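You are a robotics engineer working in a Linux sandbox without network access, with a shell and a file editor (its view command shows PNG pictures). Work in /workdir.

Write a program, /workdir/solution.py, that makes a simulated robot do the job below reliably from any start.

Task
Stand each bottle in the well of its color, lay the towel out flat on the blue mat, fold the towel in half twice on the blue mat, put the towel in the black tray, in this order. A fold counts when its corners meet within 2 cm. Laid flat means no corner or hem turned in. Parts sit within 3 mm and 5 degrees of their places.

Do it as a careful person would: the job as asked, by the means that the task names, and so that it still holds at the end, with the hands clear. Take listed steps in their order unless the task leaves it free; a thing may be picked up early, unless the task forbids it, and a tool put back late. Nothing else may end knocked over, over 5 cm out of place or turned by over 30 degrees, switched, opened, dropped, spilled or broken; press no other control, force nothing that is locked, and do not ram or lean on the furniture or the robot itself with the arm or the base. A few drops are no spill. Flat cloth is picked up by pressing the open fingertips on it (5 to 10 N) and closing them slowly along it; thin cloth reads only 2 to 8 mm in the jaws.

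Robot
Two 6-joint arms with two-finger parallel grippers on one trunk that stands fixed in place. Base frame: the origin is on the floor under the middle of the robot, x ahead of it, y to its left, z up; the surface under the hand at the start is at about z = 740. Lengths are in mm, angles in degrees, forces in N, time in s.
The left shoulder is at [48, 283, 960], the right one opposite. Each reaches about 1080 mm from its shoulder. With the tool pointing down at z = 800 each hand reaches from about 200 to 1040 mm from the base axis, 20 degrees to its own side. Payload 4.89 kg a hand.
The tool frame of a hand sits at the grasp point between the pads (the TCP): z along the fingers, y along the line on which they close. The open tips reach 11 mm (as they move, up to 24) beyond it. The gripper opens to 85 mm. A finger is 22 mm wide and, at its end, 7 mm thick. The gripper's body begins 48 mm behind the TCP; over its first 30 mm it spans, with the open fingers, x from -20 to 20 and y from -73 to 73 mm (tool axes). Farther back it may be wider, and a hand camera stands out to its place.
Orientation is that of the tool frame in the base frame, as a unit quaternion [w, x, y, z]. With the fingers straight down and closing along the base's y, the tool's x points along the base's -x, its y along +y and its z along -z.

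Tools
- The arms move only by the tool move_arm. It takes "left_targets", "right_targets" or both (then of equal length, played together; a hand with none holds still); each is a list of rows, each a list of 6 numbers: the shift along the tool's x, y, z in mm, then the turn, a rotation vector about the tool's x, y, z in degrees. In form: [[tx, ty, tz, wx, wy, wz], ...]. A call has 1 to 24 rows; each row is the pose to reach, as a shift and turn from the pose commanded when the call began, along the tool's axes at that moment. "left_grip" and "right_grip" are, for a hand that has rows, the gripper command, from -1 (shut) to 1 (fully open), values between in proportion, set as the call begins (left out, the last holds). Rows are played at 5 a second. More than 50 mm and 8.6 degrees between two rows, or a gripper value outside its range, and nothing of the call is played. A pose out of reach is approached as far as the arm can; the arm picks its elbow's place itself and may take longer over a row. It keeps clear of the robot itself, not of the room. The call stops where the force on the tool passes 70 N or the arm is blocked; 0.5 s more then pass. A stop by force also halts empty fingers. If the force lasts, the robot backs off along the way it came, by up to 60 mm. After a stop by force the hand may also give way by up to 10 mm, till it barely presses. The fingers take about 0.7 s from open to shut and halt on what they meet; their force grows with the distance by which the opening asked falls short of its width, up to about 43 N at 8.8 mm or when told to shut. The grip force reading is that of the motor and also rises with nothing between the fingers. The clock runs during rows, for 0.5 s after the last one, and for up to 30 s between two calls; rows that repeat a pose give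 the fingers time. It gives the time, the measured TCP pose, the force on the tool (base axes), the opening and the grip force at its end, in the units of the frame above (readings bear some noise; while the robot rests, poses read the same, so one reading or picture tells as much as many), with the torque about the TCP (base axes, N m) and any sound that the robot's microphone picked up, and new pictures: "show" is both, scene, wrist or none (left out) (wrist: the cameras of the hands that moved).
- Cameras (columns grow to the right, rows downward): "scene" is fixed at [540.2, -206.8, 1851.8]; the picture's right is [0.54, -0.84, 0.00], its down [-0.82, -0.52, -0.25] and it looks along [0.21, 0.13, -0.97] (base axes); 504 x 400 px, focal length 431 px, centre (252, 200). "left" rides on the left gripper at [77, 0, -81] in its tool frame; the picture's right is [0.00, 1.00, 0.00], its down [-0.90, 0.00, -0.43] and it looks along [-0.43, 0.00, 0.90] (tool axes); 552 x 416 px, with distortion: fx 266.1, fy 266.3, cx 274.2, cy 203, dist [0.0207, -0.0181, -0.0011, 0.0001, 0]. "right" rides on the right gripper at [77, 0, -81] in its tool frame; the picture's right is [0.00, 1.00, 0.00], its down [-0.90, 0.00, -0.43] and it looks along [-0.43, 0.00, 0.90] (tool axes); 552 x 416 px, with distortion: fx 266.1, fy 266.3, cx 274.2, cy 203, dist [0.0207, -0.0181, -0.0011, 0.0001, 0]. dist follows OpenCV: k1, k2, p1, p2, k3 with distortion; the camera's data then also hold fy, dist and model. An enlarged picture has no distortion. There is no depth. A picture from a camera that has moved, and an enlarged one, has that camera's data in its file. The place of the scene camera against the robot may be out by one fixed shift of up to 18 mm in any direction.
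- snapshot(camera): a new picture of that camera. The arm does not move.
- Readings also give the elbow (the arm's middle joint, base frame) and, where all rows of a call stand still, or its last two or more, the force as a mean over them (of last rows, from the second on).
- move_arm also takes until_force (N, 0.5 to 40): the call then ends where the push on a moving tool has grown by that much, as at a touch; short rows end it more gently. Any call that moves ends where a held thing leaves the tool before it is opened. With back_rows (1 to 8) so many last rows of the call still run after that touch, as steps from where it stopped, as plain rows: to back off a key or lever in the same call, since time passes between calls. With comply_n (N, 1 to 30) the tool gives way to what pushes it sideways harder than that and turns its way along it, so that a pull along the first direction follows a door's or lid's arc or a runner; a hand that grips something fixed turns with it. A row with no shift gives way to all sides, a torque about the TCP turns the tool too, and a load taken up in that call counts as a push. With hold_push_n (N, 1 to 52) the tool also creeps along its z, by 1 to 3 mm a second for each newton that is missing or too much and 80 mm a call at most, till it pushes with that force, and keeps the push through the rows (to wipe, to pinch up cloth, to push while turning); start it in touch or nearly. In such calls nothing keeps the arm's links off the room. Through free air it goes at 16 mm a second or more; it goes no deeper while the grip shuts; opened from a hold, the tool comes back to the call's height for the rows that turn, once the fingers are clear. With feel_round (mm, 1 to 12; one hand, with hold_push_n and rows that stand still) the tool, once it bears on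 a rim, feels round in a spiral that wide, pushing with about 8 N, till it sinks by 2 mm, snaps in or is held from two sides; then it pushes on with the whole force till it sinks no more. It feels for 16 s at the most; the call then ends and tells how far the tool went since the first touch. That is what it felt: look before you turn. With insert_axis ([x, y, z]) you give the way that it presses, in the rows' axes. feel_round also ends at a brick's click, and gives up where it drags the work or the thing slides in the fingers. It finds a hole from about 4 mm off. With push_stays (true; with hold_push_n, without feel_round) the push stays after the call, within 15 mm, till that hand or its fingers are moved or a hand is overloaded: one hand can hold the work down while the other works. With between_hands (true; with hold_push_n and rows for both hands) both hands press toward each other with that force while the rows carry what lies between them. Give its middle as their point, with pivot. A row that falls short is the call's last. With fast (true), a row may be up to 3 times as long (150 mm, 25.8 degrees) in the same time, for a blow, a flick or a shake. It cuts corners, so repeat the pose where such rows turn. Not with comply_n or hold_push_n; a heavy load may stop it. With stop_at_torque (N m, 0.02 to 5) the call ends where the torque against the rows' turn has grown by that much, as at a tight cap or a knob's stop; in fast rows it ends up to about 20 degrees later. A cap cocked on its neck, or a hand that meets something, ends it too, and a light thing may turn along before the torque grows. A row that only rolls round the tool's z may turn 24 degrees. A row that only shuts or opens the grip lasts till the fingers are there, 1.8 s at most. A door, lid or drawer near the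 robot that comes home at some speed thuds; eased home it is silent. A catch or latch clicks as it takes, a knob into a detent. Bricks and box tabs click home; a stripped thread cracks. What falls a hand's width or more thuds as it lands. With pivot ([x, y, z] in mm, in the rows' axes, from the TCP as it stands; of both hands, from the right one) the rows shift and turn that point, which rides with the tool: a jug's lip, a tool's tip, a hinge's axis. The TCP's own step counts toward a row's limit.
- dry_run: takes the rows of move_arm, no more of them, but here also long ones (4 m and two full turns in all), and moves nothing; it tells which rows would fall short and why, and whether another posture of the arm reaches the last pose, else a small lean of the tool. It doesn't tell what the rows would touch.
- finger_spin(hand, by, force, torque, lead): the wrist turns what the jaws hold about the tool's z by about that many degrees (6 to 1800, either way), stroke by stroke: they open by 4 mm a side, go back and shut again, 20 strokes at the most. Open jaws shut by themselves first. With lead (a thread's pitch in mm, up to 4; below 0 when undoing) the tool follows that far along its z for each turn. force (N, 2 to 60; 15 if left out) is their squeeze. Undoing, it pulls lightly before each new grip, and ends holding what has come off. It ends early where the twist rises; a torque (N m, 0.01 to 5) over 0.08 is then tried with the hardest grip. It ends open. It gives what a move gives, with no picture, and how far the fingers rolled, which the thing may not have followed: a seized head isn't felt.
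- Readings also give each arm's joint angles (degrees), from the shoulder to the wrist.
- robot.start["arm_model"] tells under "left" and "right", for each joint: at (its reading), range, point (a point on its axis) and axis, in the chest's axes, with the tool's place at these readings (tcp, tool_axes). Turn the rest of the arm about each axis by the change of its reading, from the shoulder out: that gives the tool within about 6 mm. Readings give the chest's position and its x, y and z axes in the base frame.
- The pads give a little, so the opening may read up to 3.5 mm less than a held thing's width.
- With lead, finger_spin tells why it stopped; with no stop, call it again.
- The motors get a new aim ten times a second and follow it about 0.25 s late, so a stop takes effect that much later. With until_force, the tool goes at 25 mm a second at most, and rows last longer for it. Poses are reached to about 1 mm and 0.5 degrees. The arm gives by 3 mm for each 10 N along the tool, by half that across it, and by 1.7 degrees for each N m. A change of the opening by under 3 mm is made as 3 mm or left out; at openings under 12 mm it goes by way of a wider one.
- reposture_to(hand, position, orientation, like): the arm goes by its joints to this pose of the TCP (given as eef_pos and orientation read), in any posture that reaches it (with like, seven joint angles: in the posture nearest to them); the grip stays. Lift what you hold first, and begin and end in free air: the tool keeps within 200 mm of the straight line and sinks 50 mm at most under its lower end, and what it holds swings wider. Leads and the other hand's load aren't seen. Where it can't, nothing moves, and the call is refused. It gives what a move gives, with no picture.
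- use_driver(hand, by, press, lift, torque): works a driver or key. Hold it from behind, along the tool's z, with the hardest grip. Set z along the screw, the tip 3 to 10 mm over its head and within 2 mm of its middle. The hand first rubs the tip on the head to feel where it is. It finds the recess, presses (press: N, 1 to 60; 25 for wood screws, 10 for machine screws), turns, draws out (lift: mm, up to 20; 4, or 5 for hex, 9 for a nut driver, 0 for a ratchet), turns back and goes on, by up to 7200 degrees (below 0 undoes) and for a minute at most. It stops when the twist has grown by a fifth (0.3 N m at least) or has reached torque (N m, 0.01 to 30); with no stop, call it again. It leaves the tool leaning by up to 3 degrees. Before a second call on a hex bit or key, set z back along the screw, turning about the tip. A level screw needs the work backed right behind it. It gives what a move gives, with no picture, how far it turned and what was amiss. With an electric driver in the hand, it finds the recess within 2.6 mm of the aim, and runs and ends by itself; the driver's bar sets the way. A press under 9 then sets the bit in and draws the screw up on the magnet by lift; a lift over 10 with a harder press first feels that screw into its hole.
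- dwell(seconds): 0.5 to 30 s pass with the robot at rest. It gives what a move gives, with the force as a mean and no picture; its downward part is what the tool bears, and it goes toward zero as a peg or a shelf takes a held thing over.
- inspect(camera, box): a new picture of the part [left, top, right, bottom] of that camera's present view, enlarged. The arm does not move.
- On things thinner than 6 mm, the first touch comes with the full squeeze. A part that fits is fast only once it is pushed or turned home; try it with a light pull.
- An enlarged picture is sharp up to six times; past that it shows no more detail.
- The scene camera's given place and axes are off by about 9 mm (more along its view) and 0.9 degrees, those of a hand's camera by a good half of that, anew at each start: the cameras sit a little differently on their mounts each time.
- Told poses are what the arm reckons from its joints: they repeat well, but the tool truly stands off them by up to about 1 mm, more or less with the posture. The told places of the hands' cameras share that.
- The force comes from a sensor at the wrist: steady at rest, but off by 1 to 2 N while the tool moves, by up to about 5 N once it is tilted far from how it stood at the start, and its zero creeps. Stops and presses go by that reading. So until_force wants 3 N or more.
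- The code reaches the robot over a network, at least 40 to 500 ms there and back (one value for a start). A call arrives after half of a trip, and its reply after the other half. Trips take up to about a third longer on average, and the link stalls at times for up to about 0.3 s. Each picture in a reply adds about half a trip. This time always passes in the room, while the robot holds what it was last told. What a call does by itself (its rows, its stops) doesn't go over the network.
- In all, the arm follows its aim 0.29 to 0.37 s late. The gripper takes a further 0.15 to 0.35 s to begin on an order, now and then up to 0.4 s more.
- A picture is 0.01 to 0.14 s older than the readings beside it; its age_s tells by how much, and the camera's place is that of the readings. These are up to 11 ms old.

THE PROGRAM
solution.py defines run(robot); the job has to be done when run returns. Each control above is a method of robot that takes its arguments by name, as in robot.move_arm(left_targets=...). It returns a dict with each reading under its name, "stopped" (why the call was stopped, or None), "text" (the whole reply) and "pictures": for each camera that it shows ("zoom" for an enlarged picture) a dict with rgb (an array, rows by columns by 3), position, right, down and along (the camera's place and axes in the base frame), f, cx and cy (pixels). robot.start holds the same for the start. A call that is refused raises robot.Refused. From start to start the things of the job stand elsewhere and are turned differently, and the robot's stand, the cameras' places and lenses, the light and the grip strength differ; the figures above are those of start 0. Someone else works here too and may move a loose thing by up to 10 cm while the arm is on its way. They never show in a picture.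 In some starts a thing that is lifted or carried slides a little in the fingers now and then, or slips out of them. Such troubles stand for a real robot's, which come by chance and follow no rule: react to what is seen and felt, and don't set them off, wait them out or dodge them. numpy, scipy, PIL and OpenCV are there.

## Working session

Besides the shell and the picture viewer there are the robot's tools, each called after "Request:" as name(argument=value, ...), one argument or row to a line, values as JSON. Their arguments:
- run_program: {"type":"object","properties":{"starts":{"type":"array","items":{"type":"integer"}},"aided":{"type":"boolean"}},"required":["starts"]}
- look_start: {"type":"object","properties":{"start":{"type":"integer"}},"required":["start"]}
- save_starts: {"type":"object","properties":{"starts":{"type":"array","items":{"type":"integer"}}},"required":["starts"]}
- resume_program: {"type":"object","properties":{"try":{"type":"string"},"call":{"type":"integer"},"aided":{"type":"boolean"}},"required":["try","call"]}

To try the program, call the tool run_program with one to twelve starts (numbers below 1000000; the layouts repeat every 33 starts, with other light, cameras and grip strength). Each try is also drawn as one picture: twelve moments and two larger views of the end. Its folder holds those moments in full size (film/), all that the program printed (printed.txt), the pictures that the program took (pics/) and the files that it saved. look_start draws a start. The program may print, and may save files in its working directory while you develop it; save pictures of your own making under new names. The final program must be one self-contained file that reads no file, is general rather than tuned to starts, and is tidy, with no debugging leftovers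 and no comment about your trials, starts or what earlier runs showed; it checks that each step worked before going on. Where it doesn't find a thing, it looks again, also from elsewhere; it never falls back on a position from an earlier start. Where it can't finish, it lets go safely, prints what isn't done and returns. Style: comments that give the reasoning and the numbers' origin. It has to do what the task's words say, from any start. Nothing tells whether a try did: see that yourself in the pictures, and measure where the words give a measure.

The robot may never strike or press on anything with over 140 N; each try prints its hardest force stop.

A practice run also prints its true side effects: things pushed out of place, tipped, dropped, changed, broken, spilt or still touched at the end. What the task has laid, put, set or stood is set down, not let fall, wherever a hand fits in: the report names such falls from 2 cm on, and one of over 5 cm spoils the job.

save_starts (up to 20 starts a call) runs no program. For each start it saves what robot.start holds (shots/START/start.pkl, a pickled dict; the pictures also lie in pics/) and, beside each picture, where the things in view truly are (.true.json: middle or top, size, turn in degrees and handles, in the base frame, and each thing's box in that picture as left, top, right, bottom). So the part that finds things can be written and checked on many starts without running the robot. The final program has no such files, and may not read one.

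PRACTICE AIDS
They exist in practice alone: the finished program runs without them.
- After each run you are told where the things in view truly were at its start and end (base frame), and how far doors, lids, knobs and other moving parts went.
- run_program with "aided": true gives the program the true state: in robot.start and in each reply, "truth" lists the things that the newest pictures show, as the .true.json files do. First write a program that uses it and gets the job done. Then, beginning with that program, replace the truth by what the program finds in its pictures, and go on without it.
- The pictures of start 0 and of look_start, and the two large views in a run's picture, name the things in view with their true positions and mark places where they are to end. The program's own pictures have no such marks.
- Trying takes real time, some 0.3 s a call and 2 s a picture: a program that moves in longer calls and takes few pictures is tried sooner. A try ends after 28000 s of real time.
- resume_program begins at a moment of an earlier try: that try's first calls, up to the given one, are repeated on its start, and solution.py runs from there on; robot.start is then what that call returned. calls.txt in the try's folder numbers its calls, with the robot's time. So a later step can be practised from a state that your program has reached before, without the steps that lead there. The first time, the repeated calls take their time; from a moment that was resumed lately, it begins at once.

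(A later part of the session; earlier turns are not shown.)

```bash
cd /workdir/dev/parts; cat 30_bottle_vision.py 35_cloth_vision.py 40_bench.py
```

```text
# ---------------------------------------------------------------- finding bottles

# A bottle's radius at heights above its bottom, measured in pictures: body, shoulder, cap, nozzle.
BOTTLE_RADIUS, BOTTLE_HEIGHT = 17.0, 112.0
BOTTLE_PROFILE = ((0, 68, 80, 92, 95, 112), (17, 17, 11, 11, 5, 2.5))


class Bottle(NamedTuple):
    color: int
    foot: np.ndarray    # middle of its bottom
    axis: np.ndarray

    @property
    def upright(self):
        return self.axis[2] > 0.9

    def point(self, height):
        return self.foot + self.axis * height

    def distance(self, points):
        """Roughly how far points are outside the bottle."""
        height = (points - self.foot) @ self.axis
        inside = np.clip(height, 0, BOTTLE_HEIGHT)
        radial = np.linalg.norm(points - self.point(height[..., None]), axis=-1) - np.interp(inside, *BOTTLE_PROFILE)
        return np.where(height == inside, radial, np.hypot(np.maximum(radial, 0), height - inside))


def facing(view, feet, axes):
    """Unit vectors across the bottles: toward the camera, and sideways."""
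    toward = view.position - feet
    toward = unit(toward - axes * (toward * axes).sum(-1, keepdims=True))
    return toward, np.cross(axes, toward)


def bottle_scores(view, color, feet, axes, sunk=False):
    """How well a bottle at each place explains the picture, from 0 to 1. Of one that is `sunk`
    in a well only the top counts, as the rest is hidden and its own color lies all round it."""
    toward, side = facing(view, feet, axes)

    def labels(spots):      # height, radius, angle from the side that faces the camera
        h, r, (c, s) = spots[:, 0:1], spots[:, 1:2], polar(spots[:, 2]).T[..., None]
        return view.label_at(feet[:, None] + h * axes[:, None] + r * (c * toward[:, None] + s * side[:, None]))

    body = labels(np.r_[grid([60] if sunk else [8, 25, 42, 60], [16], [-40, 0, 40]), grid([71], [15], [-45, 0, 45])]) == color
    cap = labels(np.r_[grid([87], [10], [-40, 0, 40]), grid([93, 104], [0], [0])]) == WHITE
    if sunk:
        return body.mean(1) * cap.mean(1)
    beside = labels(np.r_[grid([10, 35, 60], [24], [-90, 90]), grid([-9], [21], [-25, 25])]) != color
    beside_cap = labels(grid([108], [15], [-90, 90])) != WHITE
    return body.mean(1) * (0.4 + 0.6 * cap.mean(1)) * (0.3 + 0.6 * beside.mean(1) + 0.1 * beside_cap.mean(1))


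def bottle_edges(view, bottle):
    """Outline of a bottle for this camera: points, outward normals, tangents and classes inside."""
    toward, side = facing(view, bottle.foot, bottle.axis)
    offset = view.position - bottle.foot
    graze = np.degrees(np.arccos(min(BOTTLE_RADIUS / max(offset @ toward, 1), 1)))
    flanks = grid(np.arange(6, 64, 4), [BOTTLE_RADIUS], [-graze, graze])
    bottom = grid([0.5], [16.3], np.arange(-60, 61, 8))
    collar = grid([80.5], [11], np.arange(-60, 61, 12))
    crown = grid([92], [11], [105, 115, 125, 135, -105, -115, -125, -135])
    spots = np.r_[flanks, bottom, collar, crown]
    c, s = polar(spots[:, 2]).T[..., None]
    radial = c * toward + s * side
    points = bottle.point(spots[:, 0:1]) + spots[:, 1:2] * radial
    tangents = np.cross(bottle.axis, radial)
    tangents[:len(flanks)] = bottle.axis
    # The normals are set square to the line of sight, so that a millimetre is one on the picture too.
    normals = unit(np.cross(tangents, points - view.position))
    normals *= np.sign((normals * radial).sum(1, keepdims=True))
    inner = np.repeat([bottle.color, WHITE], [len(flanks) + len(bottom), len(collar) + len(crown)])
    return points, normals, inner


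def fit_bottle(view, bottle, shifts, turn_axis=None, pivot=None):
    """Moves the bottle along the directions `shifts`, and turns it about `turn_axis` through
    `pivot`, till its outline fits. Returns it with the share of the outline that was found."""
    size = view.pixel_size(bottle.point(50))
    for reach in np.maximum([7, 5, 3.5, 3], 4 * size):
        points, normals, inner = bottle_edges(view, bottle)
        offsets, clear, _ = view.find_edges(points, normals, inner, reach)
        if clear.sum() < 10:
            return bottle, 0.0
        motions = [np.broadcast_to(shift, points.shape) for shift in shifts]
        if turn_axis is not None:
            motions.append(np.cross(turn_axis, points - pivot) * np.radians(1))
        effect = np.stack([(motion * normals).sum(1) for motion in motions], 1)[clear]
        step = least_squares(lambda x: np.r_[effect @ x - offsets[clear], 0.1 * x], np.zeros(len(motions)),
                             loss="soft_l1", f_scale=size / 2).x
        foot, axis = bottle.foot, bottle.axis
        if turn_axis is not None:
            turn = rotation(turn_axis * step[-1])
            foot, axis = pivot + turn @ (foot - pivot), turn @ axis
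        bottle = Bottle(bottle.color, foot + step[:len(shifts)] @ np.array(shifts), axis)
    return bottle, float((clear & (np.abs(offsets) < 1.5)).mean())


def find_bottle(view, color, places, lying=False):
    """The bottle of this color, standing or lying at one of these points of the surface, and its score."""
    if lying:
        middles = places + UP * BOTTLE_RADIUS
        middles = middles[view.label_at(middles) == color]
        middles = middles[::len(middles) // 600 + 1]
        directions = at_height(polar(np.arange(0, 360, 10)), 0.0)
        axes = np.tile(directions, (len(middles), 1))
        feet = np.repeat(middles, len(directions), axis=0) - axes * 34
    else:
        feet = places[np.isin(view.label_at(places + UP * 20), (color, WHITE))]
        axes = np.broadcast_to(UP, feet.shape)
    if not len(feet):
        return None, 0.0
    scores = bottle_scores(view, color, feet, axes)
    best = scores.argmax()
    bottle = Bottle(color, feet[best], axes[best])
    turn = (UP, bottle.point(34)) if lying else ()
    bottle, outline = fit_bottle(view, bottle, np.eye(3)[:2], *turn)
    score = max(scores[best], bottle_scores(view, color, bottle.foot[None], bottle.axis[None])[0])
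    return bottle, score * min(1.0, 0.6 + outline)
# ---------------------------------------------------------------- seeing the towel

TOWEL_SIZE = np.array([296.0, 396.0])   # measured lying flat; the stripes run the long way
LAYER = 1.2                             # thickness of the cloth, by feel
STRIPE_INSET = 13.0                     # of the outer stripes from the long hems; the next is 45 mm on


def is_beige(rgb):
    """The towel's ground: its red is 1.06 of its green and 1.25 of its blue. The arms are greyer."""
    red, green, blue = np.moveaxis(rgb, -1, 0)
    return (red > 0.96 * green) & (red < 1.2 * green) & (red > 1.13 * blue) & (red < 1.55 * blue) & (red > 70)


def is_pale(rgb):
    """The mat's and the table's red is 0.7 of their green: this limit lies half way to the
    towel's, and so marks a blurred hem in its middle."""
    return (rgb[..., 0] > 0.93 * rgb[..., 1]) & (rgb[..., 0] > 48)


class Corner(NamedTuple):
    point: np.ndarray
    inward: np.ndarray      # halves its angle
    hem: np.ndarray         # along the side that has a stripe beside it: the long hem
    angle: float
    score: float            # 1 if it looks like one of the towel's own corners, 0 if not at all

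    @property
    def across(self):
        """Square to the long hem, into the cloth."""
        return left_of(self.hem) * np.sign(cross(self.hem, self.inward))


class Outline:
    """The towel as one view shows it from above, on a grid of millimetres from `low` to `high`.
    `allowed` tells where it can lie: the floor, the caddy and the card are beige too."""

    def __init__(self, view, low, high, allowed, z=MAT_Z + 2 * LAYER):
        self.view, self.low, self.z = view, np.floor(low), z
        xy = np.stack(np.meshgrid(*[np.arange(a, b) for a, b in zip(self.low, high)]), -1)
        colors = view.color_at(at_height(xy, z))
        usable = allowed(xy) & (view.label_at(at_height(xy, z)) != UNSEEN)
        sure = cv2.morphologyEx((is_beige(colors) & usable).astype(np.uint8), cv2.MORPH_OPEN, disc(3))
        self.beige = is_pale(colors) & usable & (cv2.dilate(sure, disc(13)) > 0)
        # The stripes are as blue as the mat and 6 mm wide: closing the gaps takes them in.
        count, parts = cv2.connectedComponents(cv2.morphologyEx(self.beige.astype(np.uint8), cv2.MORPH_CLOSE, disc(13)))
        # What else is pale on the table has no stripes.
        sizes = np.minimum(np.bincount(parts[sure > 0], minlength=count),
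                           30 * np.bincount(parts[colors[..., 2] > colors[..., 0]], minlength=count))
        sizes[0] = 0
        self.points, self.corners, self.area = np.zeros((0, 2)), [], 0.0
        if sizes.max() > 1000:
            contour = max(cv2.findContours((parts == sizes.argmax()).astype(np.uint8), cv2.RETR_EXTERNAL,
                                           cv2.CHAIN_APPROX_NONE)[0], key=len)
            self._trace(contour[:, 0].astype(float) + self.low)

    def _trace(self, points):
        """Spaces the outline's points evenly, anticlockwise, and finds its corners."""
        points = sum(np.roll(points, k, 0) for k in range(-2, 3)) / 5
        signed = cross(points, np.roll(points, -1, 0)).sum() / 2
        points = points if signed > 0 else points[::-1]
        lengths = np.r_[0, np.cumsum(np.linalg.norm(np.diff(points, axis=0), axis=1))]
        points = np.stack([np.interp(np.arange(lengths[-1]), lengths, c) for c in points.T], 1)
        self.normals = -left_of(unit(np.roll(points, -4, 0) - np.roll(points, 4, 0)))
        self.points, self.area = points + 0.5 * self.normals, abs(signed) + len(points) / 2
        self.centre = (points.min(0) + points.max(0)) / 2
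        ahead, behind = unit(np.roll(points, -24, 0) - points), unit(np.roll(points, 24, 0) - points)
        angles = np.degrees(np.arctan2(cross(ahead, behind), (ahead * behind).sum(1))) % 360
        sharpest = np.min([np.roll(angles, k) for k in range(-22, 23)], 0)
        self.corners = [self._corner(i) for i in np.flatnonzero((angles == sharpest) & (angles < 140))]

    def _corner(self, index):
        tip = self.points[index]
        sides = [self.points.take(index + way * np.arange(5, 36), 0, mode="wrap") for way in (1, -1)]
        a, b = (unit(side[-12:].mean(0) - side[:12].mean(0)) for side in sides)
        angle = np.degrees(np.arctan2(cross(a, b), a @ b)) % 360
        if not 30 < angle < 150:
            return Corner(tip, unit(sides[0][-1] + sides[1][-1] - 2 * tip), a, angle, 0.0)
        meeting = sides[0].mean(0) + a * cross(sides[1].mean(0) - sides[0].mean(0), b) / cross(a, b)
        blunt = dist(meeting, tip)
        score, hem, _ = max((self._striped(meeting, a, b), a, 0), (self._striped(meeting, b, a), b, 1), key=lambda s: s[0])
        score *= np.interp(abs(angle - 90), [15, 45], [1, 0.3]) * np.interp(blunt, [5, 14], [1, 0.3])
        return Corner(meeting if blunt < 6 else tip, unit(a + b), hem, angle, float(score))

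    def _beige_share(self, points):
        u, v = np.rint(points - self.low).astype(int).T
        return self.beige[v.clip(0, len(self.beige) - 1), u.clip(0, self.beige.shape[1] - 1)].mean()

    def _striped(self, corner, hem, other):
        """How well the cloth shows a stripe at its proper distance from this side of a corner."""
        def beige(insets):
            spots = grid(np.arange(7, 42, 2), insets)
            return self._beige_share(corner + other * (spots[:, 1:] / abs(cross(hem, other))) + hem * spots[:, :1])

        return max(beige([inset - 7]) * (1 - beige([inset])) * beige([inset + 9, inset + 18])
                   for inset in STRIPE_INSET + around(3, 1))

    def stripe_runs_on(self, corner):
        """How much of a corner's stripe still shows 110 to 190 mm on, from 0 to 1."""
        steps = np.arange(110, 190, 2.0)[:, None]
        lines = [corner.point + corner.across * (STRIPE_INSET + shift) + steps * turned(corner.hem, turn)
                 for shift, turn in grid(around(6, 2), around(10, 1))]
        return max((1 - self._beige_share(line)) * self._beige_share(line + 12 * corner.across)
                   * self._beige_share(line - 8 * corner.across) for line in lines)

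    def __bool__(self):
        return bool(self.area > 2500)

    def open_share(self):
        """Share of the outline that borders on the bare table or mat, and not on something in the way."""
        labels = [self.view.label_at(at_height(self.points + self.normals * out, self.z)) for out in (5, 12)]
        return float(np.isin(labels, (TABLE, MAT)).any(0).mean())

    def extreme(self, direction):
        return self.points[np.argmax(self.points @ direction)]

    def corner_near(self, point, within):
        near = [corner for corner in self.corners if dist(corner.point, point) < within]
        return min(near, key=lambda corner: dist(corner.point, point) - 15 * corner.score, default=None)

    def covers(self, point):
        return cv2.pointPolygonTest(self.points.astype(np.float32), tuple(map(float, point[:2])), True)

    def box(self):
        """The smallest rectangle round it: pose (x, y, turn within 45 degrees) and size."""
        turn = wrap(cv2.minAreaRect(self.points.astype(np.float32))[2], 90)
        points = turned(self.points, -turn)
        return np.r_[turned((points.min(0) + points.max(0)) / 2, turn), turn], np.ptp(points, axis=0)

    def four_corners(self):
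        """Near right, far right, far left, near left; those that are blunt score nothing."""
        found = []
        for outward in polar(self.box()[0][2] + np.array([-135, -45, 45, 135])):
            tip = self.extreme(outward)
            found.append(self.corner_near(tip, 12) or Corner(tip, -outward, left_of(outward), 180.0, 0.0))
        return found

    def side_at(self, point, outward, half_length=10.0):
        """Where the outline crosses the line through `point` in the direction `outward`."""
        offsets = self.points - point
        near = (np.abs(cross(outward, offsets)) < half_length) & (self.normals @ outward > 0.3)
        return point + outward * np.median(offsets[near] @ outward) if near.any() else None


def strip_of(view, middle, outward, along, across, z):
    """Colors of a straight strip of the table: one row for each offset in `along` the edge
    through `middle`, one column for each offset in `across` it, outward."""
    xy = middle + along[:, None, None] * left_of(outward) + across[None, :, None] * outward
    return view.color_at(at_height(xy, z))


def hem_offset(view, middle, outward, half_length, reach=25.0, z=MAT_Z + LAYER):
    """How far outward of `middle` the cloth ends, or None if no straight edge shows there."""
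    along, across = around(half_length, 1.0), around(reach, 0.25)
    cloth = is_pale(strip_of(view, middle, outward, along, across, z))
    share = cloth.mean(0)
    if share[:8].mean() < 0.6 or share[-8:].mean() > 0.2:
        return None
    return float(across[np.flatnonzero(share > 0.5 * share[:8].mean())[-1]])


def ledge(view, hem, outward, half_length, reach=24.0):
    """Width of the bare strip between a hem and the edge of a layer that lies on it, or 0. Seen
    from outside, that edge shows as a step from its dark side to its lit top."""
    across = -np.arange(1.0, reach, 0.25)
    colors = strip_of(view, hem, outward, around(half_length, 1.0), across, MAT_Z + 2 * LAYER)
    light = cv2.GaussianBlur(np.log(colors[..., 0] + 10), (0, 0), 1.5)
    steps = np.median(light[:, 6:] - light[:, :-6], axis=0)
    log("ledge", np.round(steps[6:].max(), 3), -across[9 + steps[6:].argmax()], np.round(np.sort(steps[6:])[-12], 3))  #DEV
    return float(-across[9 + steps[6:].argmax()]) if steps[6:].max() > 0.12 else 0.0
# ---------------------------------------------------------------- the work place

class GiveUp(Exception):
    """A step cannot be finished; the text says why."""


class Bench:
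    """Where the mat, the caddy, the tray and the bottles are, and moves that keep clear of them."""

    TRAVEL_Z = 955.0    # a carried bottle then passes 25 mm over the tips of the others

    def __init__(self, body):
        self.body = body
        self.poses = {}
        self.bottles = {}
        self.near_edge = None

    # ---- getting about

    def route(self, hand, goal, height):
        """Up to `height`, across, and down to the goal."""
        arm, here = self.body.arms[hand], self.body.pose(hand)
        return [arm.nearest(here.raised_to(max(here.point[2], height))) if here.point[2] < height - 1 else here,
                arm.nearest(goal.raised_to(height)) if goal.point[2] < height - 1 else goal, goal]

    def travel(self, goals, height=TRAVEL_Z, **options):
        return self.body.move({hand: self.route(hand, goal, height) for hand, goal in goals.items()}, **options)

    @staticmethod
    def rest_pose(hand):
        """Beside the trunk, where the arm hides nothing of the table from the scene camera."""
        return Pose(np.array([470.0, 520.0 * SIDE[hand], 1000.0]), tool_axes(0))

    def park(self, hands=HANDS, **options):
        away = {hand: self.rest_pose(hand) for hand in hands
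                if dist(self.body.pose(hand).point, self.rest_pose(hand).point) > 20}
        if away:
            self.travel(away, **options)

    def look_from(self, spots, **options):
        """Pictures from the hands' cameras, the fingers pointing down at (x, y, z, yaw)."""
        goals = {hand: self.body.arms[hand].nearest(Pose(np.array(spot[:3], float), tool_axes(spot[3])))
                 for hand, spot in spots.items()}
        self.travel(goals, height=900.0, rest=2, show="wrist", widths=dict.fromkeys(spots, OPEN), **options)
        return {hand: self.body.view(hand) for hand in spots}

    def inside(self, name, size, points, margin=0.0):
        return (np.abs(local(points, self.poses[name])) < np.array(size) / 2 + margin).all(-1)

    def surface_z(self, points):
        """Height of what a thing would lie on."""
        z = np.where(self.inside("mat", MAT_SIZE, points), MAT_Z, TABLE_Z)
        return np.where(self.inside("tray", TRAY_SIZE, points), TRAY_FLOOR_Z, z)

    def clearance(self, points, skip=None):
        """Least distance of the points from the bottles (but one), the caddy and the far side,
        where the instruction card leans back from about 30 mm behind the mat."""
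        gaps = [bottle.distance(points).min() for color, bottle in self.bottles.items() if color != skip]
        beyond = np.c_[np.abs(local(points, self.poses["caddy"])) - CADDY_SIZE / 2, points[:, 2] - CADDY_Z]
        gaps.append(beyond.max(1).min())
        far = self.poses["mat"][0] + MAT_SIZE[0] / 2 + 30
        gaps.append((far + 0.25 * (points[:, 2] - TABLE_Z) - points[:, 0]).min())
        return min(gaps)

    # ---- the mat, the caddy and the tray

    def search(self, name, view, reach=None):
        """Finds a flat thing in a view, anywhere or near its last place: pose, score and sighting."""
        pattern = PATTERNS[name]
        step, turn = {"mat": (15, 6), "tray": (15, 10), "caddy": (12, 20)}[name]
        if reach is None:
            centres = grid(np.arange(600, 1040, step), np.arange(-750, 750, step))
            turns = np.arange(-90, pattern.period - 90, turn)
        else:
            centres = self.poses[name][:2] + grid(*[around(reach, step / 2)] * 2)
            turns = self.poses[name][2] + around(reach / 4, turn / 2) * (name != "mat")
        pose, score = pattern.search(view, centres, np.unique(turns))
        pose, sighting = pattern.measure(view, pose)
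        return pose, score, sighting

    def find(self, name):
        """Looks for a flat thing with the scene camera and then from the hands, till it is found."""
        for hand, y in ((None, 0), ("right", -380), ("right", -80), ("left", 250), (None, 0)):
            if hand is None:
                self.park(rest=2, show="scene")
                view = self.body.view("scene")
            else:
                self.park([other for other in HANDS if other != hand])
                view = self.look_from({hand: (780, y, 1080, 0)})[hand]
            pose, score, sighting = self.search(name, view)
            log("find", name, pose, score)  #DEV
            if score > 0.55:
                self.poses[name] = pose
                return view, name, sighting
        raise GiveUp(f"the {name} was not found")

    def survey(self):
        """Finds everything, and measures how the cameras sit: the wells leave a bottle about
        1 mm of play, while the cameras' given places are some 5 mm off. Seen from several
        sides and heights, the caddy and the mat only stay put with the right correction."""
        sightings = [self.find("mat"), self.find("caddy")]
        tray_view = self.find("tray")[0]
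        (mat_x, mat_y, _), (caddy_x, caddy_y, _) = self.poses["mat"], self.poses["caddy"]
        overhead = []
        for left, right in (((1080, 0), (1020, 0)), ((1000, -80), (910, -80)),
                            ((930, 10), (910, 0)), ((1000, 90), (910, 80))):
            views = self.look_from({"left": (mat_x - 60, max(mat_y + 110, caddy_y + 400), *left),
                                    "right": (caddy_x, caddy_y, *right)})
            overhead += views.values()
            for hand, name in (("left", "mat"), ("right", "caddy"), ("right", "mat")):
                _, score, sighting = self.search(name, views[hand], reach=45)
                if score > 0.35 and len(sighting[0]) > 25:
                    sightings.append((views[hand], name, sighting))
        self.calibrate(sightings)
        for view in overhead + [tray_view]:
            view.set_fix(self.body.fixes[view.camera])
        self.poses["tray"] = self.search("tray", tray_view, reach=60)[0]
        self.find_near_edge(sightings[0][0])
        self.find_bottles(COLOR_NAMES, overhead)

    def find_near_edge(self, view):
        """The x at which the table ends toward the robot; the mat's edge if that does not show."""
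        mat_x, mat_y, _ = self.poses["mat"]
        xs = mat_x - MAT_SIZE[0] / 2 - np.arange(0, 150, 2.0)
        points = at_height(grid(xs, mat_y + around(400, 20)), TABLE_Z)
        share = (view.label_at(points) == TABLE).reshape(len(xs), -1).mean(1)
        self.near_edge = xs[share >= 0.7 * share.max()].min()
        log("near edge", self.near_edge - mat_x)  #DEV

    def calibrate(self, sightings):
        """Fits the cameras' fixes. A sighting that fits badly (of a thing that was moved in
        between, say) is left out and the fit repeated."""
        poses = {name: self.poses[name] for name in ("mat", "caddy")}
        while True:
            fixes, found, misfits = fit_cameras(sightings, poses)
            log("calibrate", fixes, found, np.array(misfits) * 10)  #DEV
            if max(misfits) < 1.0 or len(sightings) <= 6:
                break
            sightings.pop(int(np.argmax(misfits)))
        self.body.fixes = fixes
        self.poses.update(found)

    def check_caddy(self, view):
        """Measures the caddy anew in a near view. False if it does not show there."""
        pattern = PATTERNS["caddy"]
        pose, sighting = pattern.measure(view, self.poses["caddy"])
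        if pattern.scores(view, pose[None])[0] < 0.4:
            pose, score, sighting = self.search("caddy", view, reach=120)
            if score < 0.4:
                return False
        log("caddy", pose, len(sighting[0]), pattern.scores(view, pose[None])[0], truth(self.body, "caddy"))  #DEV
        if len(sighting[0]) >= 40:
            self.move_caddy(pose)
        return True

    def move_caddy(self, pose):
        """Notes the caddy's new place; the bottles that stand in it go along."""
        for color, bottle in self.bottles.items():
            if self.in_well(bottle):
                self.bottles[color] = bottle._replace(foot=at_height(placed(WELLS[color], pose), bottle.foot[2]))
        self.poses["caddy"] = pose

    # ---- the bottles

    def well(self, color):
        return at_height(placed(WELLS[color], self.poses["caddy"]), WELL_FLOOR_Z)

    def in_well(self, bottle):
        return bottle.upright and dist(bottle.foot, self.well(bottle.color)) < 6

    def free_places(self, centre=None, reach=130):
        """Points of the table's top, outside the caddy, where a bottle could be."""
        if centre is None:
            xy = grid(np.arange(560, self.poses["mat"][0] + 260, 5), np.arange(-780, 780, 5))
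        else:
            xy = centre[:2] + grid(*[around(reach, 4)] * 2)
        xy = xy[~self.inside("caddy", CADDY_SIZE, xy, 8)]
        return at_height(xy, self.surface_z(xy))

    def find_bottles(self, colors, views):
        """Finds bottles anywhere on the table. In one slanted view a standing bottle looks much
        like a lying one, so each candidate is judged by the three views that show it best."""
        places = self.free_places()
        for color in colors:
            found = [find_bottle(view, color, places, lying) for view in views for lying in (False, True)]
            best, best_score = None, 0.5
            for bottle, own_score in found:
                if own_score > 0.5:
                    scores = sorted(bottle_scores(view, color, bottle.foot[None], bottle.axis[None])[0] for view in views)
                    score = 0.9 * np.mean(scores[-3:]) + 0.1 * own_score
                    if score > best_score:
                        best, best_score = bottle, score
            log("bottle", COLOR_NAMES[color], best, best_score)  #DEV
            self.bottles.pop(color, None)
            if best is not None:
                self.bottles[color] = best

    def recount_bottles(self):
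        """Looks over the whole table for the bottles that are not in their wells."""
        colors = [c for c in COLOR_NAMES if c not in self.bottles or not self.in_well(self.bottles[c])]
        mat_x, mat_y, _ = self.poses["mat"]
        self.park(rest=2, show="scene")
        whole = self.body.view("scene")
        views = [self.body.close_up(whole, at_height(grid([560, 1080], [mat_y - 500, mat_y + 350]), TABLE_Z))]
        for shift in (0, 1):
            views += self.look_from({"left": (mat_x - 110 + 90 * shift, mat_y + 240 - 100 * shift, 1060, -30 * shift),
                                     "right": (mat_x - 20 - 90 * shift, mat_y - 200 - 100 * shift, 1060, 30 - 30 * shift)}).values()
        self.find_bottles(colors, views)
        self.park(["left"])
```

```bash
cd /workdir/dev/parts; cat 50_bottles.py 60_cloth.py
```

```text
# ---------------------------------------------------------------- step 1: the bottles

class BottleSorter:
    """Stands each bottle in its well. The right hand fills the caddy; a bottle that it cannot
    take there in one go (too far off, or lying) is first stood on a free spot of the mat."""

    GRIP_HEIGHT = 72.0      # the pads then hold the body's top 18 mm, and the nozzle clears the palm
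    GRIP_HEIGHT_LYING = 52.0
    APPROACH_WIDTH = 52.0   # 9 mm of room on either side of the bottle
    RELEASE_WIDTH = 44.0    # enough to let go between the bottles in the caddy
    ROOM = 4.0              # least gap between the hand and anything else

    def __init__(self, bench):
        self.bench, self.body = bench, bench.body

    def run(self):
        """Takes the bottles in the order of the instruction card. Returns the colors left over."""
        tries = dict.fromkeys(COLOR_NAMES, 0)
        while True:
            waiting = [color for color in COLOR_NAMES if not self.is_home(color)]
            open_ones = [color for color in waiting if tries[color] < 7]
            if not open_ones:
                return waiting
            color = min(open_ones, key=lambda c: tries[c] // 3)     # a hard one waits for more room
            tries[color] += 1
            log("== bottle", COLOR_NAMES[color], tries[color])  #DEV
            if color not in self.bench.bottles or not self.advance(self.bench.bottles[color]):
                self.bench.recount_bottles()

    def is_home(self, color):
        return color in self.bench.bottles and self.bench.in_well(self.bench.bottles[color])

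    # ---- planning

    def room(self, hand, pose, width, color):
        """Gap round the hand at this pose; negative if it does not fit or cannot get there."""
        arm = self.body.arms[hand]
        if not (arm.reaches(pose) and arm.reaches(self.hover(pose))):
            return -1.0
        points = pose.point + hand_points(width) @ pose.axes.T
        if points[:, 2].min() < MAT_Z + 1:
            return -1.0
        return self.bench.clearance(points, skip=color)

    @staticmethod
    def hover(pose):
        """80 mm back, where the fingertips are above the nozzles and the camera sees the bottle."""
        return pose.shifted(35 * UP - 45 * pose.axes[:, 2])

    def grasp_pose(self, bottle, yaw, tilt):
        """The fingers always close level and across the bottle; the hand leans about that line."""
        if bottle.upright:
            return Pose(bottle.point(self.GRIP_HEIGHT), tool_axes(yaw, tilt))
        axes = tool_axes(heading(bottle.axis) + yaw, tilt, heading(-bottle.axis))
        return Pose(bottle.point(self.GRIP_HEIGHT_LYING) - 14 * axes[:, 2], axes)

    def grasps(self, bottle):
        """The ways to take a bottle, best first: hand, yaw and tilt."""
        if bottle.upright:
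            ways = grid(np.arange(0, 360, 10), [0, 15, -15, 25, -25, 35, -35, 45, -45])
        else:       # leaning toward its bottom, so that a quarter turn stands it up
            ways = grid([0, 180], [30, 38, 45, 52, 60])
        found = []
        for hand in HANDS:
            for yaw, tilt in ways:
                pose = self.grasp_pose(bottle, yaw, tilt)
                room = self.room(hand, pose, self.APPROACH_WIDTH, bottle.color)
                if room > self.ROOM:
                    lean = abs(tilt) if bottle.upright else abs(tilt - 45)
                    roll = abs(self.body.arms[hand].posture(pose)[3])
                    found.append((lean + 20 * (hand == "left") + 3 * max(0, 14 - room) + 0.04 * roll, hand, yaw, tilt))
        return [way[1:] for way in sorted(found)]

    def standing_pose(self, hand, grasp, bottle, foot):
        """The best pose in which the hand stands the bottle, as held in `grasp`, on `foot`; or None."""
        upright = rotation(turn_between(bottle.axis, UP))
        best, best_cost = None, np.inf
        for turn in np.arange(-180, 180, 5):
            matrix = rotation(UP * turn) @ upright
            pose = Pose(foot + matrix @ (grasp.point - bottle.foot), matrix @ grasp.axes)
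            room = self.room(hand, pose, self.RELEASE_WIDTH, bottle.color)
            if room > 1:
                rolls = [self.body.arms[hand].coordinates(p)[6] for p in (grasp, pose)]
                cost = 6 * max(0, 12 - room) + 0.05 * abs(rolls[1] - rolls[0])
                if cost < best_cost:
                    best, best_cost = pose, cost
        return best

    def free_spots(self, bottle):
        """Spots on the mat, nearest first, from which the right hand can take a bottle straight down."""
        spots = at_height(placed(grid(around(140, 35), around(175, 35)), self.bench.poses["mat"]), MAT_Z)
        spots = [spot for spot in spots if self.bench.clearance(spot[None] + UP * 20, bottle.color) > 55
                 and self.body.arms["right"].reaches(Pose(spot + UP * 150, tool_axes(0)), spare=40)]
        return sorted(spots, key=lambda spot: dist(spot, bottle.foot))

    def plan(self, bottle):
        """Hand, yaw, tilt and the spot on the mat to take it to (None: straight to its well)."""
        ways = self.grasps(bottle)
        for hand, yaw, tilt in ways[:12]:
            grasp = self.grasp_pose(bottle, yaw, tilt)
            if hand == "right" and bottle.upright and abs(tilt) <= 15 \
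                    and self.standing_pose(hand, grasp, bottle, self.bench.well(bottle.color)):
                return hand, yaw, tilt, None
        for hand, yaw, tilt in ways[:6]:
            for spot in self.free_spots(bottle)[:25]:
                if self.standing_pose(hand, self.grasp_pose(bottle, yaw, tilt), bottle, spot):
                    return hand, yaw, tilt, spot
        return None

    # ---- doing

    def advance(self, bottle):
        """One pick and place. False if afterwards it is not known where the bottle is."""
        plan = self.plan(bottle)
        log("plan", plan)  #DEV
        if plan is None:
            return False
        hand, yaw, tilt, spot = plan
        self.bench.park([other for other in HANDS if other != hand])
        self.bench.travel({hand: self.hover(self.grasp_pose(bottle, yaw, tilt))}, height=900.0,
                          widths={hand: self.APPROACH_WIDTH}, rest=2, show="wrist")
        seen = self.look_again(self.body.view(hand), bottle)
        if seen is None:
            return False
        grasp = self.grasp_pose(seen, yaw, tilt)
        if dist(seen.foot, bottle.foot) > 10 or self.room(hand, grasp, self.APPROACH_WIDTH, seen.color) < 1:
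            return True     # things have moved: plan anew
        held = self.take(hand, seen, grasp)
        return held is not None and self.stand(hand, held, spot)

    def look_again(self, view, bottle):
        """Measures the bottle from near by, and notes where its neighbours are now."""
        bench = self.bench
        places = bench.free_places(bottle.foot, 200)
        for color, other in list(bench.bottles.items()):
            if color != bottle.color and other.upright and not bench.in_well(other):
                found, score = find_bottle(view, color, places)
                if score > 0.8:
                    bench.bottles[color] = found
        for reach, least in ((12, 0.45), (130, 0.7)):
            found, score = find_bottle(view, bottle.color, bench.free_places(bottle.foot, reach), not bottle.upright)
            log("seen", found, score, truth(self.body, COLOR_NAMES[bottle.color] + " sq"))  #DEV
            if score > least:
                bench.bottles[bottle.color] = found
                return found
        return None

    def holds(self, hand):
        """The pads give, so a 34 mm body reads 30.5 to 34 mm."""
        return 28 < self.body.width(hand) < 38

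    def take(self, hand, bottle, grasp):
        """Grips the bottle. Returns it in the tool's frame, or None with the hand clear again."""
        body = self.body
        if not body.move({hand: [self.hover(grasp), grasp]}, step=20, rest=1):
            body.settle(hand, grasp, within=1.0)
            body.stay([hand], widths={hand: 20.0})
        if not self.holds(hand):
            self.let_go(hand, self.APPROACH_WIDTH)
            return None
        point, axes = body.pose(hand)
        centred = np.array([1.0, 0.0, 1.0])     # the closing fingers centre it between them
        return Bottle(bottle.color, (bottle.foot - point) @ axes * centred, unit(bottle.axis @ axes * centred))

    def let_go(self, hand, width, **options):
        self.body.stay([hand], widths={hand: width})
        self.body.move({hand: self.hover(self.body.pose(hand))}, step=25, **options)

    def carried(self, hand, held):
        point, axes = self.body.pose(hand)
        return Bottle(held.color, point + axes @ held.foot, axes @ held.axis)

    def check_hold(self, hand, held, view):
        """Measures how the bottle sits between the pads now: it may have slid or swung there."""
        point, axes = self.body.pose(hand)
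        before = self.carried(hand, held)
        slides, swings = grid(np.arange(-6, 25, 3), np.arange(-24, 25, 3)).T
        turns = Rotation.from_rotvec(swings[:, None] * axes[:, 1], degrees=True)
        feet = point + turns.apply(before.point(-slides[:, None]) - point)
        directions = turns.apply(before.axis)
        scores = bottle_scores(view, held.color, feet, directions) - 0.003 * (np.abs(slides) + np.abs(swings))
        guess = Bottle(held.color, feet[scores.argmax()], directions[scores.argmax()])
        fits = [fit_bottle(view, start, [start.axis], axes[:, 1], point) for start in (before, guess)]
        bottle, outline = max(fits, key=lambda fit: fit[1])
        now = Bottle(held.color, (bottle.foot - point) @ axes, bottle.axis @ axes)
        log("in hand", held.foot, held.axis * 57.3, "->", now.foot, now.axis * 57.3, [f[1] for f in fits], truth(self.body, COLOR_NAMES[held.color] + " sq"))  #DEV
        return now if outline > 0.4 and dist(now.foot, held.foot) > 2.0 else held

    def stand(self, hand, held, spot):
        """Carries the bottle to its well, or to `spot`, and stands it there."""
        body, bench, color = self.body, self.bench, held.color
        bench.bottles.pop(color)
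        rim = CADDY_Z if spot is None else MAT_Z
        for _ in range(4):
            target = bench.well(color) if spot is None else spot
            pose = self.standing_pose(hand, body.pose(hand), self.carried(hand, held), target)
            if pose is None:
                break
            above = pose.shifted(UP * (rim + 30 - target[2]))
            high = dist(body.pose(hand).point[:2], above.point[:2]) > 12
            bench.travel({hand: above}, height=Bench.TRAVEL_Z if high else 0.0, rest=2, show="wrist")
            if not self.holds(hand):
                return False
            view = body.view(hand)
            held = self.check_hold(hand, held, view)
            if spot is None:
                if not bench.check_caddy(view):
                    break
                target = bench.well(color)
            if dist(self.carried(hand, held).foot[:2], target[:2]) < 12:
                if self.lower(hand, held, target, rim):
                    return self.release(hand, held, target)
                if not self.holds(hand):
                    return False
        return spot is None and self.put_back(hand, held)

    def put_back(self, hand, held):
        """The well was not to be had: stands the bottle on the mat, and finds the caddy anew."""
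        bottle = self.carried(hand, held)
        for spot in self.free_spots(bottle):
            if self.standing_pose(hand, self.body.pose(hand), bottle, spot):
                self.bench.bottles[held.color] = bottle
                done = self.stand(hand, held, spot)
                old = self.bench.poses["caddy"]
                self.bench.find("caddy")
                new, self.bench.poses["caddy"] = self.bench.poses["caddy"], old
                self.bench.move_caddy(new)
                return done
        return False

    def lower(self, hand, held, target, rim):
        """Lowers the bottle till it stands on `target`. False, and lifted again, if it sticks."""
        body = self.body
        bottle, grasp = self.carried(hand, held), body.pose(hand)
        upright = rotation(turn_between(bottle.axis, UP))
        final = Pose(target + upright @ (grasp.point - bottle.foot), upright @ grasp.axes)
        entry = final.shifted(UP * (rim + 5 - target[2]))
        body.move({hand: [entry.shifted(UP * 12), entry]}, step=12, rest=1)
        body.settle(hand, entry)
        body.move({hand: final.shifted(-6 * UP)}, step=4, until_force=5.0)

        def height():
            return self.carried(hand, held).foot[2] - target[2]

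        if height() > 8 and rim > target[2] and self.holds(hand):
            # It sits on the rim: feel round for the well, then go on down.
            body.stay([hand], hold_push_n=10.0, feel_round=4.0, insert_axis=[float(c) for c in -held.axis])
            if height() < rim - target[2] - 3:
                body.move({hand: body.pose(hand).shifted(-(height() + 6) * UP)}, step=4, until_force=6.0)
        log("lowered to", self.carried(hand, held).foot, truth(self.body, COLOR_NAMES[held.color] + " sq"))  #DEV
        if height() < 8 and self.holds(hand):
            return True
        body.move({hand: body.pose(hand).raised_to(entry.point[2] + 25)}, step=15)
        return False

    def release(self, hand, held, target):
        """Lets go, and looks whether the bottle stands where it should."""
        self.let_go(hand, self.RELEASE_WIDTH, rest=2, show="wrist")
        view = self.body.view(hand)
        bottle = Bottle(held.color, target, UP)
        feet = target + at_height(grid(*[around(3, 1.5)] * 2), 0.0)
        score = bottle_scores(view, held.color, feet, np.broadcast_to(UP, feet.shape), sunk=True).max()
        log("released", score, target, truth(self.body, COLOR_NAMES[held.color] + " sq"))  #DEV
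        if score > 0.5:
            self.bench.bottles[held.color] = bottle
        return score > 0.5
# ---------------------------------------------------------------- handling cloth

class Spoiled(Exception):
    """The towel is not as the next move needs it: it has to be put down and looked at anew."""


def tip_pose(xy, z, yaw, tilt, width):
    """The hand with the middle of its fingertips over `xy` and their lowest edges at height z.
    It leans about the line on which the fingers close, so that both touch."""
    axes = tool_axes(yaw, tilt)
    return Pose(at_height(xy, z + FINGER_HALF * abs(axes[2, 0])) - tip_reach(width) * axes[:, 2], axes)


def edge_pose(xy, z, inward, tilt, width):
    """The same with the tips leaned `inward` and their lowest edges on `xy`."""
    return tip_pose(xy + inward * FINGER_HALF * np.cos(np.radians(tilt)), z, heading(inward), tilt, width)


class Cloth:
    """Looking at the towel, and what the hands can do to it."""

    PUSH = 8.0      # the task advises 5 to 10 N for pinching up cloth

    def __init__(self, bench):
        self.bench, self.body = bench, bench.body
        self.holding = set()

    @property
    def mat(self):
        return self.bench.poses["mat"][:2]

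    # ---- looking

    def allowed(self, xy):
        bench = self.bench
        on_table = (xy[..., 0] > bench.near_edge + 4) & (xy[..., 0] < self.mat[0] + MAT_SIZE[0] / 2 + 25)
        return (on_table | bench.inside("tray", TRAY_SIZE, xy, 40)) & ~bench.inside("caddy", CADDY_SIZE, xy, 15)

    def outline(self, view, about=None, margin=60.0):
        """The towel in a view: near the points `about`, or anywhere on the table."""
        if about is None:
            about = self.mat + [[-200, -600], [220, 650]]
        about = np.reshape(about, (-1, 2))
        return Outline(view, about.min(0) - margin, about.max(0) + margin, self.allowed)

    def look(self):
        """The whole towel, from the scene camera, or from a hand where that does not show it all."""
        free = [hand for hand in HANDS if hand not in self.holding]
        self.bench.park(free, rest=1)
        whole = self.body.view("scene")
        best = self.outline(whole)
        if best:
            frame = np.r_[best.points - 40, best.points + 40]
            best = self.outline(self.body.close_up(whole, at_height(frame, MAT_Z)), best.points)
        if self.holding or best and best.open_share() > 0.9 and best.centre[1] < self.mat[1] + 250:
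            return self.noted(best)
        spots = [best.centre] if best else []
        for spot in spots + [self.mat + [0, y] for y in (0, 380, -380)]:
            hand = "left" if spot[1] > self.mat[1] - 100 else "right"
            self.bench.park([other for other in HANDS if other != hand])
            outline = self.outline(self.bench.look_from({hand: (spot[0] + 10, spot[1], 1060, 0)})[hand])
            if outline and (outline.open_share() > 0.9 or not best or outline.area > best.area):
                best = outline
            if best and best.open_share() > 0.8:
                break
        if not best:
            raise GiveUp("the towel was not found")
        return self.noted(best)

    def noted(self, outline):  #DEV
        if outline:  #DEV
            tlog("look", f"v{outline.view.number} area {outline.area / TOWEL_SIZE.prod():.3f} open {outline.open_share():.2f}", *outline.box(), [(*c.point.round().astype(int).tolist(), round(c.score, 1)) for c in outline.corners])  #DEV
        return outline  #DEV

    # ---- planning

    def touch_pose(self, hand, xy, yaws, width, turn=0.0):
        """The best pose for pressing the fingertips on `xy`, with its yaw; None if there is none.
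        `yaws` maps each yaw that would do to its cost. The roll joint must have `turn` degrees left."""
        arm, z = self.body.arms[hand], float(self.bench.surface_z(xy)) + LAYER
        best, best_cost = None, np.inf
        for yaw, cost in yaws.items():
            for tilt in (0, 12, -12, 24, -24, 36, -36):
                pose = tip_pose(xy, z, yaw, tilt, width)
                if cost + abs(tilt) < best_cost and arm.reaches(pose) and arm.reaches(pose.backed(80)):
                    room = self.bench.clearance(pose.point + hand_points(width) @ pose.axes.T)
                    roll = arm.posture(pose)[3]
                    total = cost + abs(tilt) + 4 * max(0, 20 - room) + 4 * max(0, abs(roll - turn) - 130) + abs(roll) / 20
                    if room > 5 and total < best_cost:
                        best, best_cost = (pose, yaw), total
        return best

    # ---- doing

    def press(self, hands, push):
        """Lets the fingertips creep down till they all press with about this force."""
        for _ in range(5):
            self.body.stay(hands, rows=4, hold_push_n=push)
            if all(-self.body.force(hand) @ self.body.pose(hand).axes[:, 2] > 0.7 * push for hand in hands):
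                return
        raise Spoiled("the fingers found nothing to press on")

    def touch(self, poses, push):
        """Comes down along the fingers, which leaves the cloth where it is, and presses."""
        if self.body.move({hand: [pose.backed(15), pose.backed(2)] for hand, pose in poses.items()}, step=20, rest=1):
            raise Spoiled("the hand was stopped on its way down")
        self.press(list(poses), push)

    def pinch(self, poses, width):
        """Closes the pressing fingers bit by bit: they go no deeper while they shut, yet their
        tips move out by up to 6 mm, and the push has to follow."""
        self.touch(poses, self.PUSH)
        self.holding |= set(poses)
        for opening in np.linspace(width, 0, int(np.ceil(width / 14)) + 1)[1:]:
            self.body.stay(list(poses), hold_push_n=self.PUSH, widths=dict.fromkeys(poses, opening))

    def holds(self, hand):
        """A pinch of cloth reads 1.2 to 4 mm; empty fingers read none."""
        return self.body.width(hand) > 0.6

    def carry(self, paths, **options):
        """Moves with the towel in hand, and makes sure that it is still there."""
        stopped = self.body.move(paths, **options)
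        if stopped and "until_force" not in options or not all(self.holds(hand) for hand in self.holding):
            raise Spoiled(stopped or "the towel slipped from the fingers")
        return stopped

    def unpinch(self, hands, width):
        """Opens the fingers while they press lightly, which spreads out what they had gathered."""
        self.press(hands, 4.0)
        for opening in np.linspace(0, width, 5)[1:]:
            self.body.stay(hands, hold_push_n=4.0, widths=dict.fromkeys(hands, opening))
        self.withdraw(hands)

    def let_go(self, hands, width=26.0):
        self.body.stay(hands, rows=2, widths=dict.fromkeys(hands, width))
        self.withdraw(hands)

    def withdraw(self, hands):
        self.holding -= set(hands)
        self.body.move({hand: [self.body.pose(hand).backed(by) for by in (30, 80)] for hand in hands}, step=20)

    def wipe(self, strokes, width, push):
        """Presses the fingertips on the cloth and drags it along: hand -> (pose, shift)."""
        self.touch({hand: pose for hand, (pose, _) in strokes.items()}, push)
        self.body.move({hand: self.body.pose(hand).shifted(at_height(shift, 0.0)) for hand, (_, shift) in strokes.items()},
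                       step=4, rest=1, hold_push_n=push)
        self.body.move({hand: self.body.pose(hand).shifted(15 * UP) for hand in strokes}, step=10)

    def put_down(self):
        """Lets whatever the hands still hold down on the mat, and frees them."""
        body, hands = self.body, [hand for hand in HANDS if hand in self.holding]
        full = [hand for hand in hands if self.holds(hand)]
        empty = [hand for hand in hands if hand not in full]
        if empty:
            self.let_go(empty)
            self.bench.park(empty)
        if full:
            tips = {hand: body.pose(hand).tip for hand in full}
            half = min(dist(*tips.values()) / 2, 200.0) if len(full) == 2 else 0.0
            paths = {}
            for hand, tip in tips.items():
                arm = body.arms[hand]
                yaw, xy = arm.coordinates(body.pose(hand))[6], self.mat + [0, 40 + SIDE[hand] * half]
                high = max(tip[2], 1000.0)
                paths[hand] = [arm.leaning(point, yaw) for point in
                               (at_height(tip, high), at_height(xy + [80, 0], high), at_height(xy - [120, 0], MAT_Z + 25))]
            body.move(paths, step=30)
            self.let_go(full, 45.0)
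```

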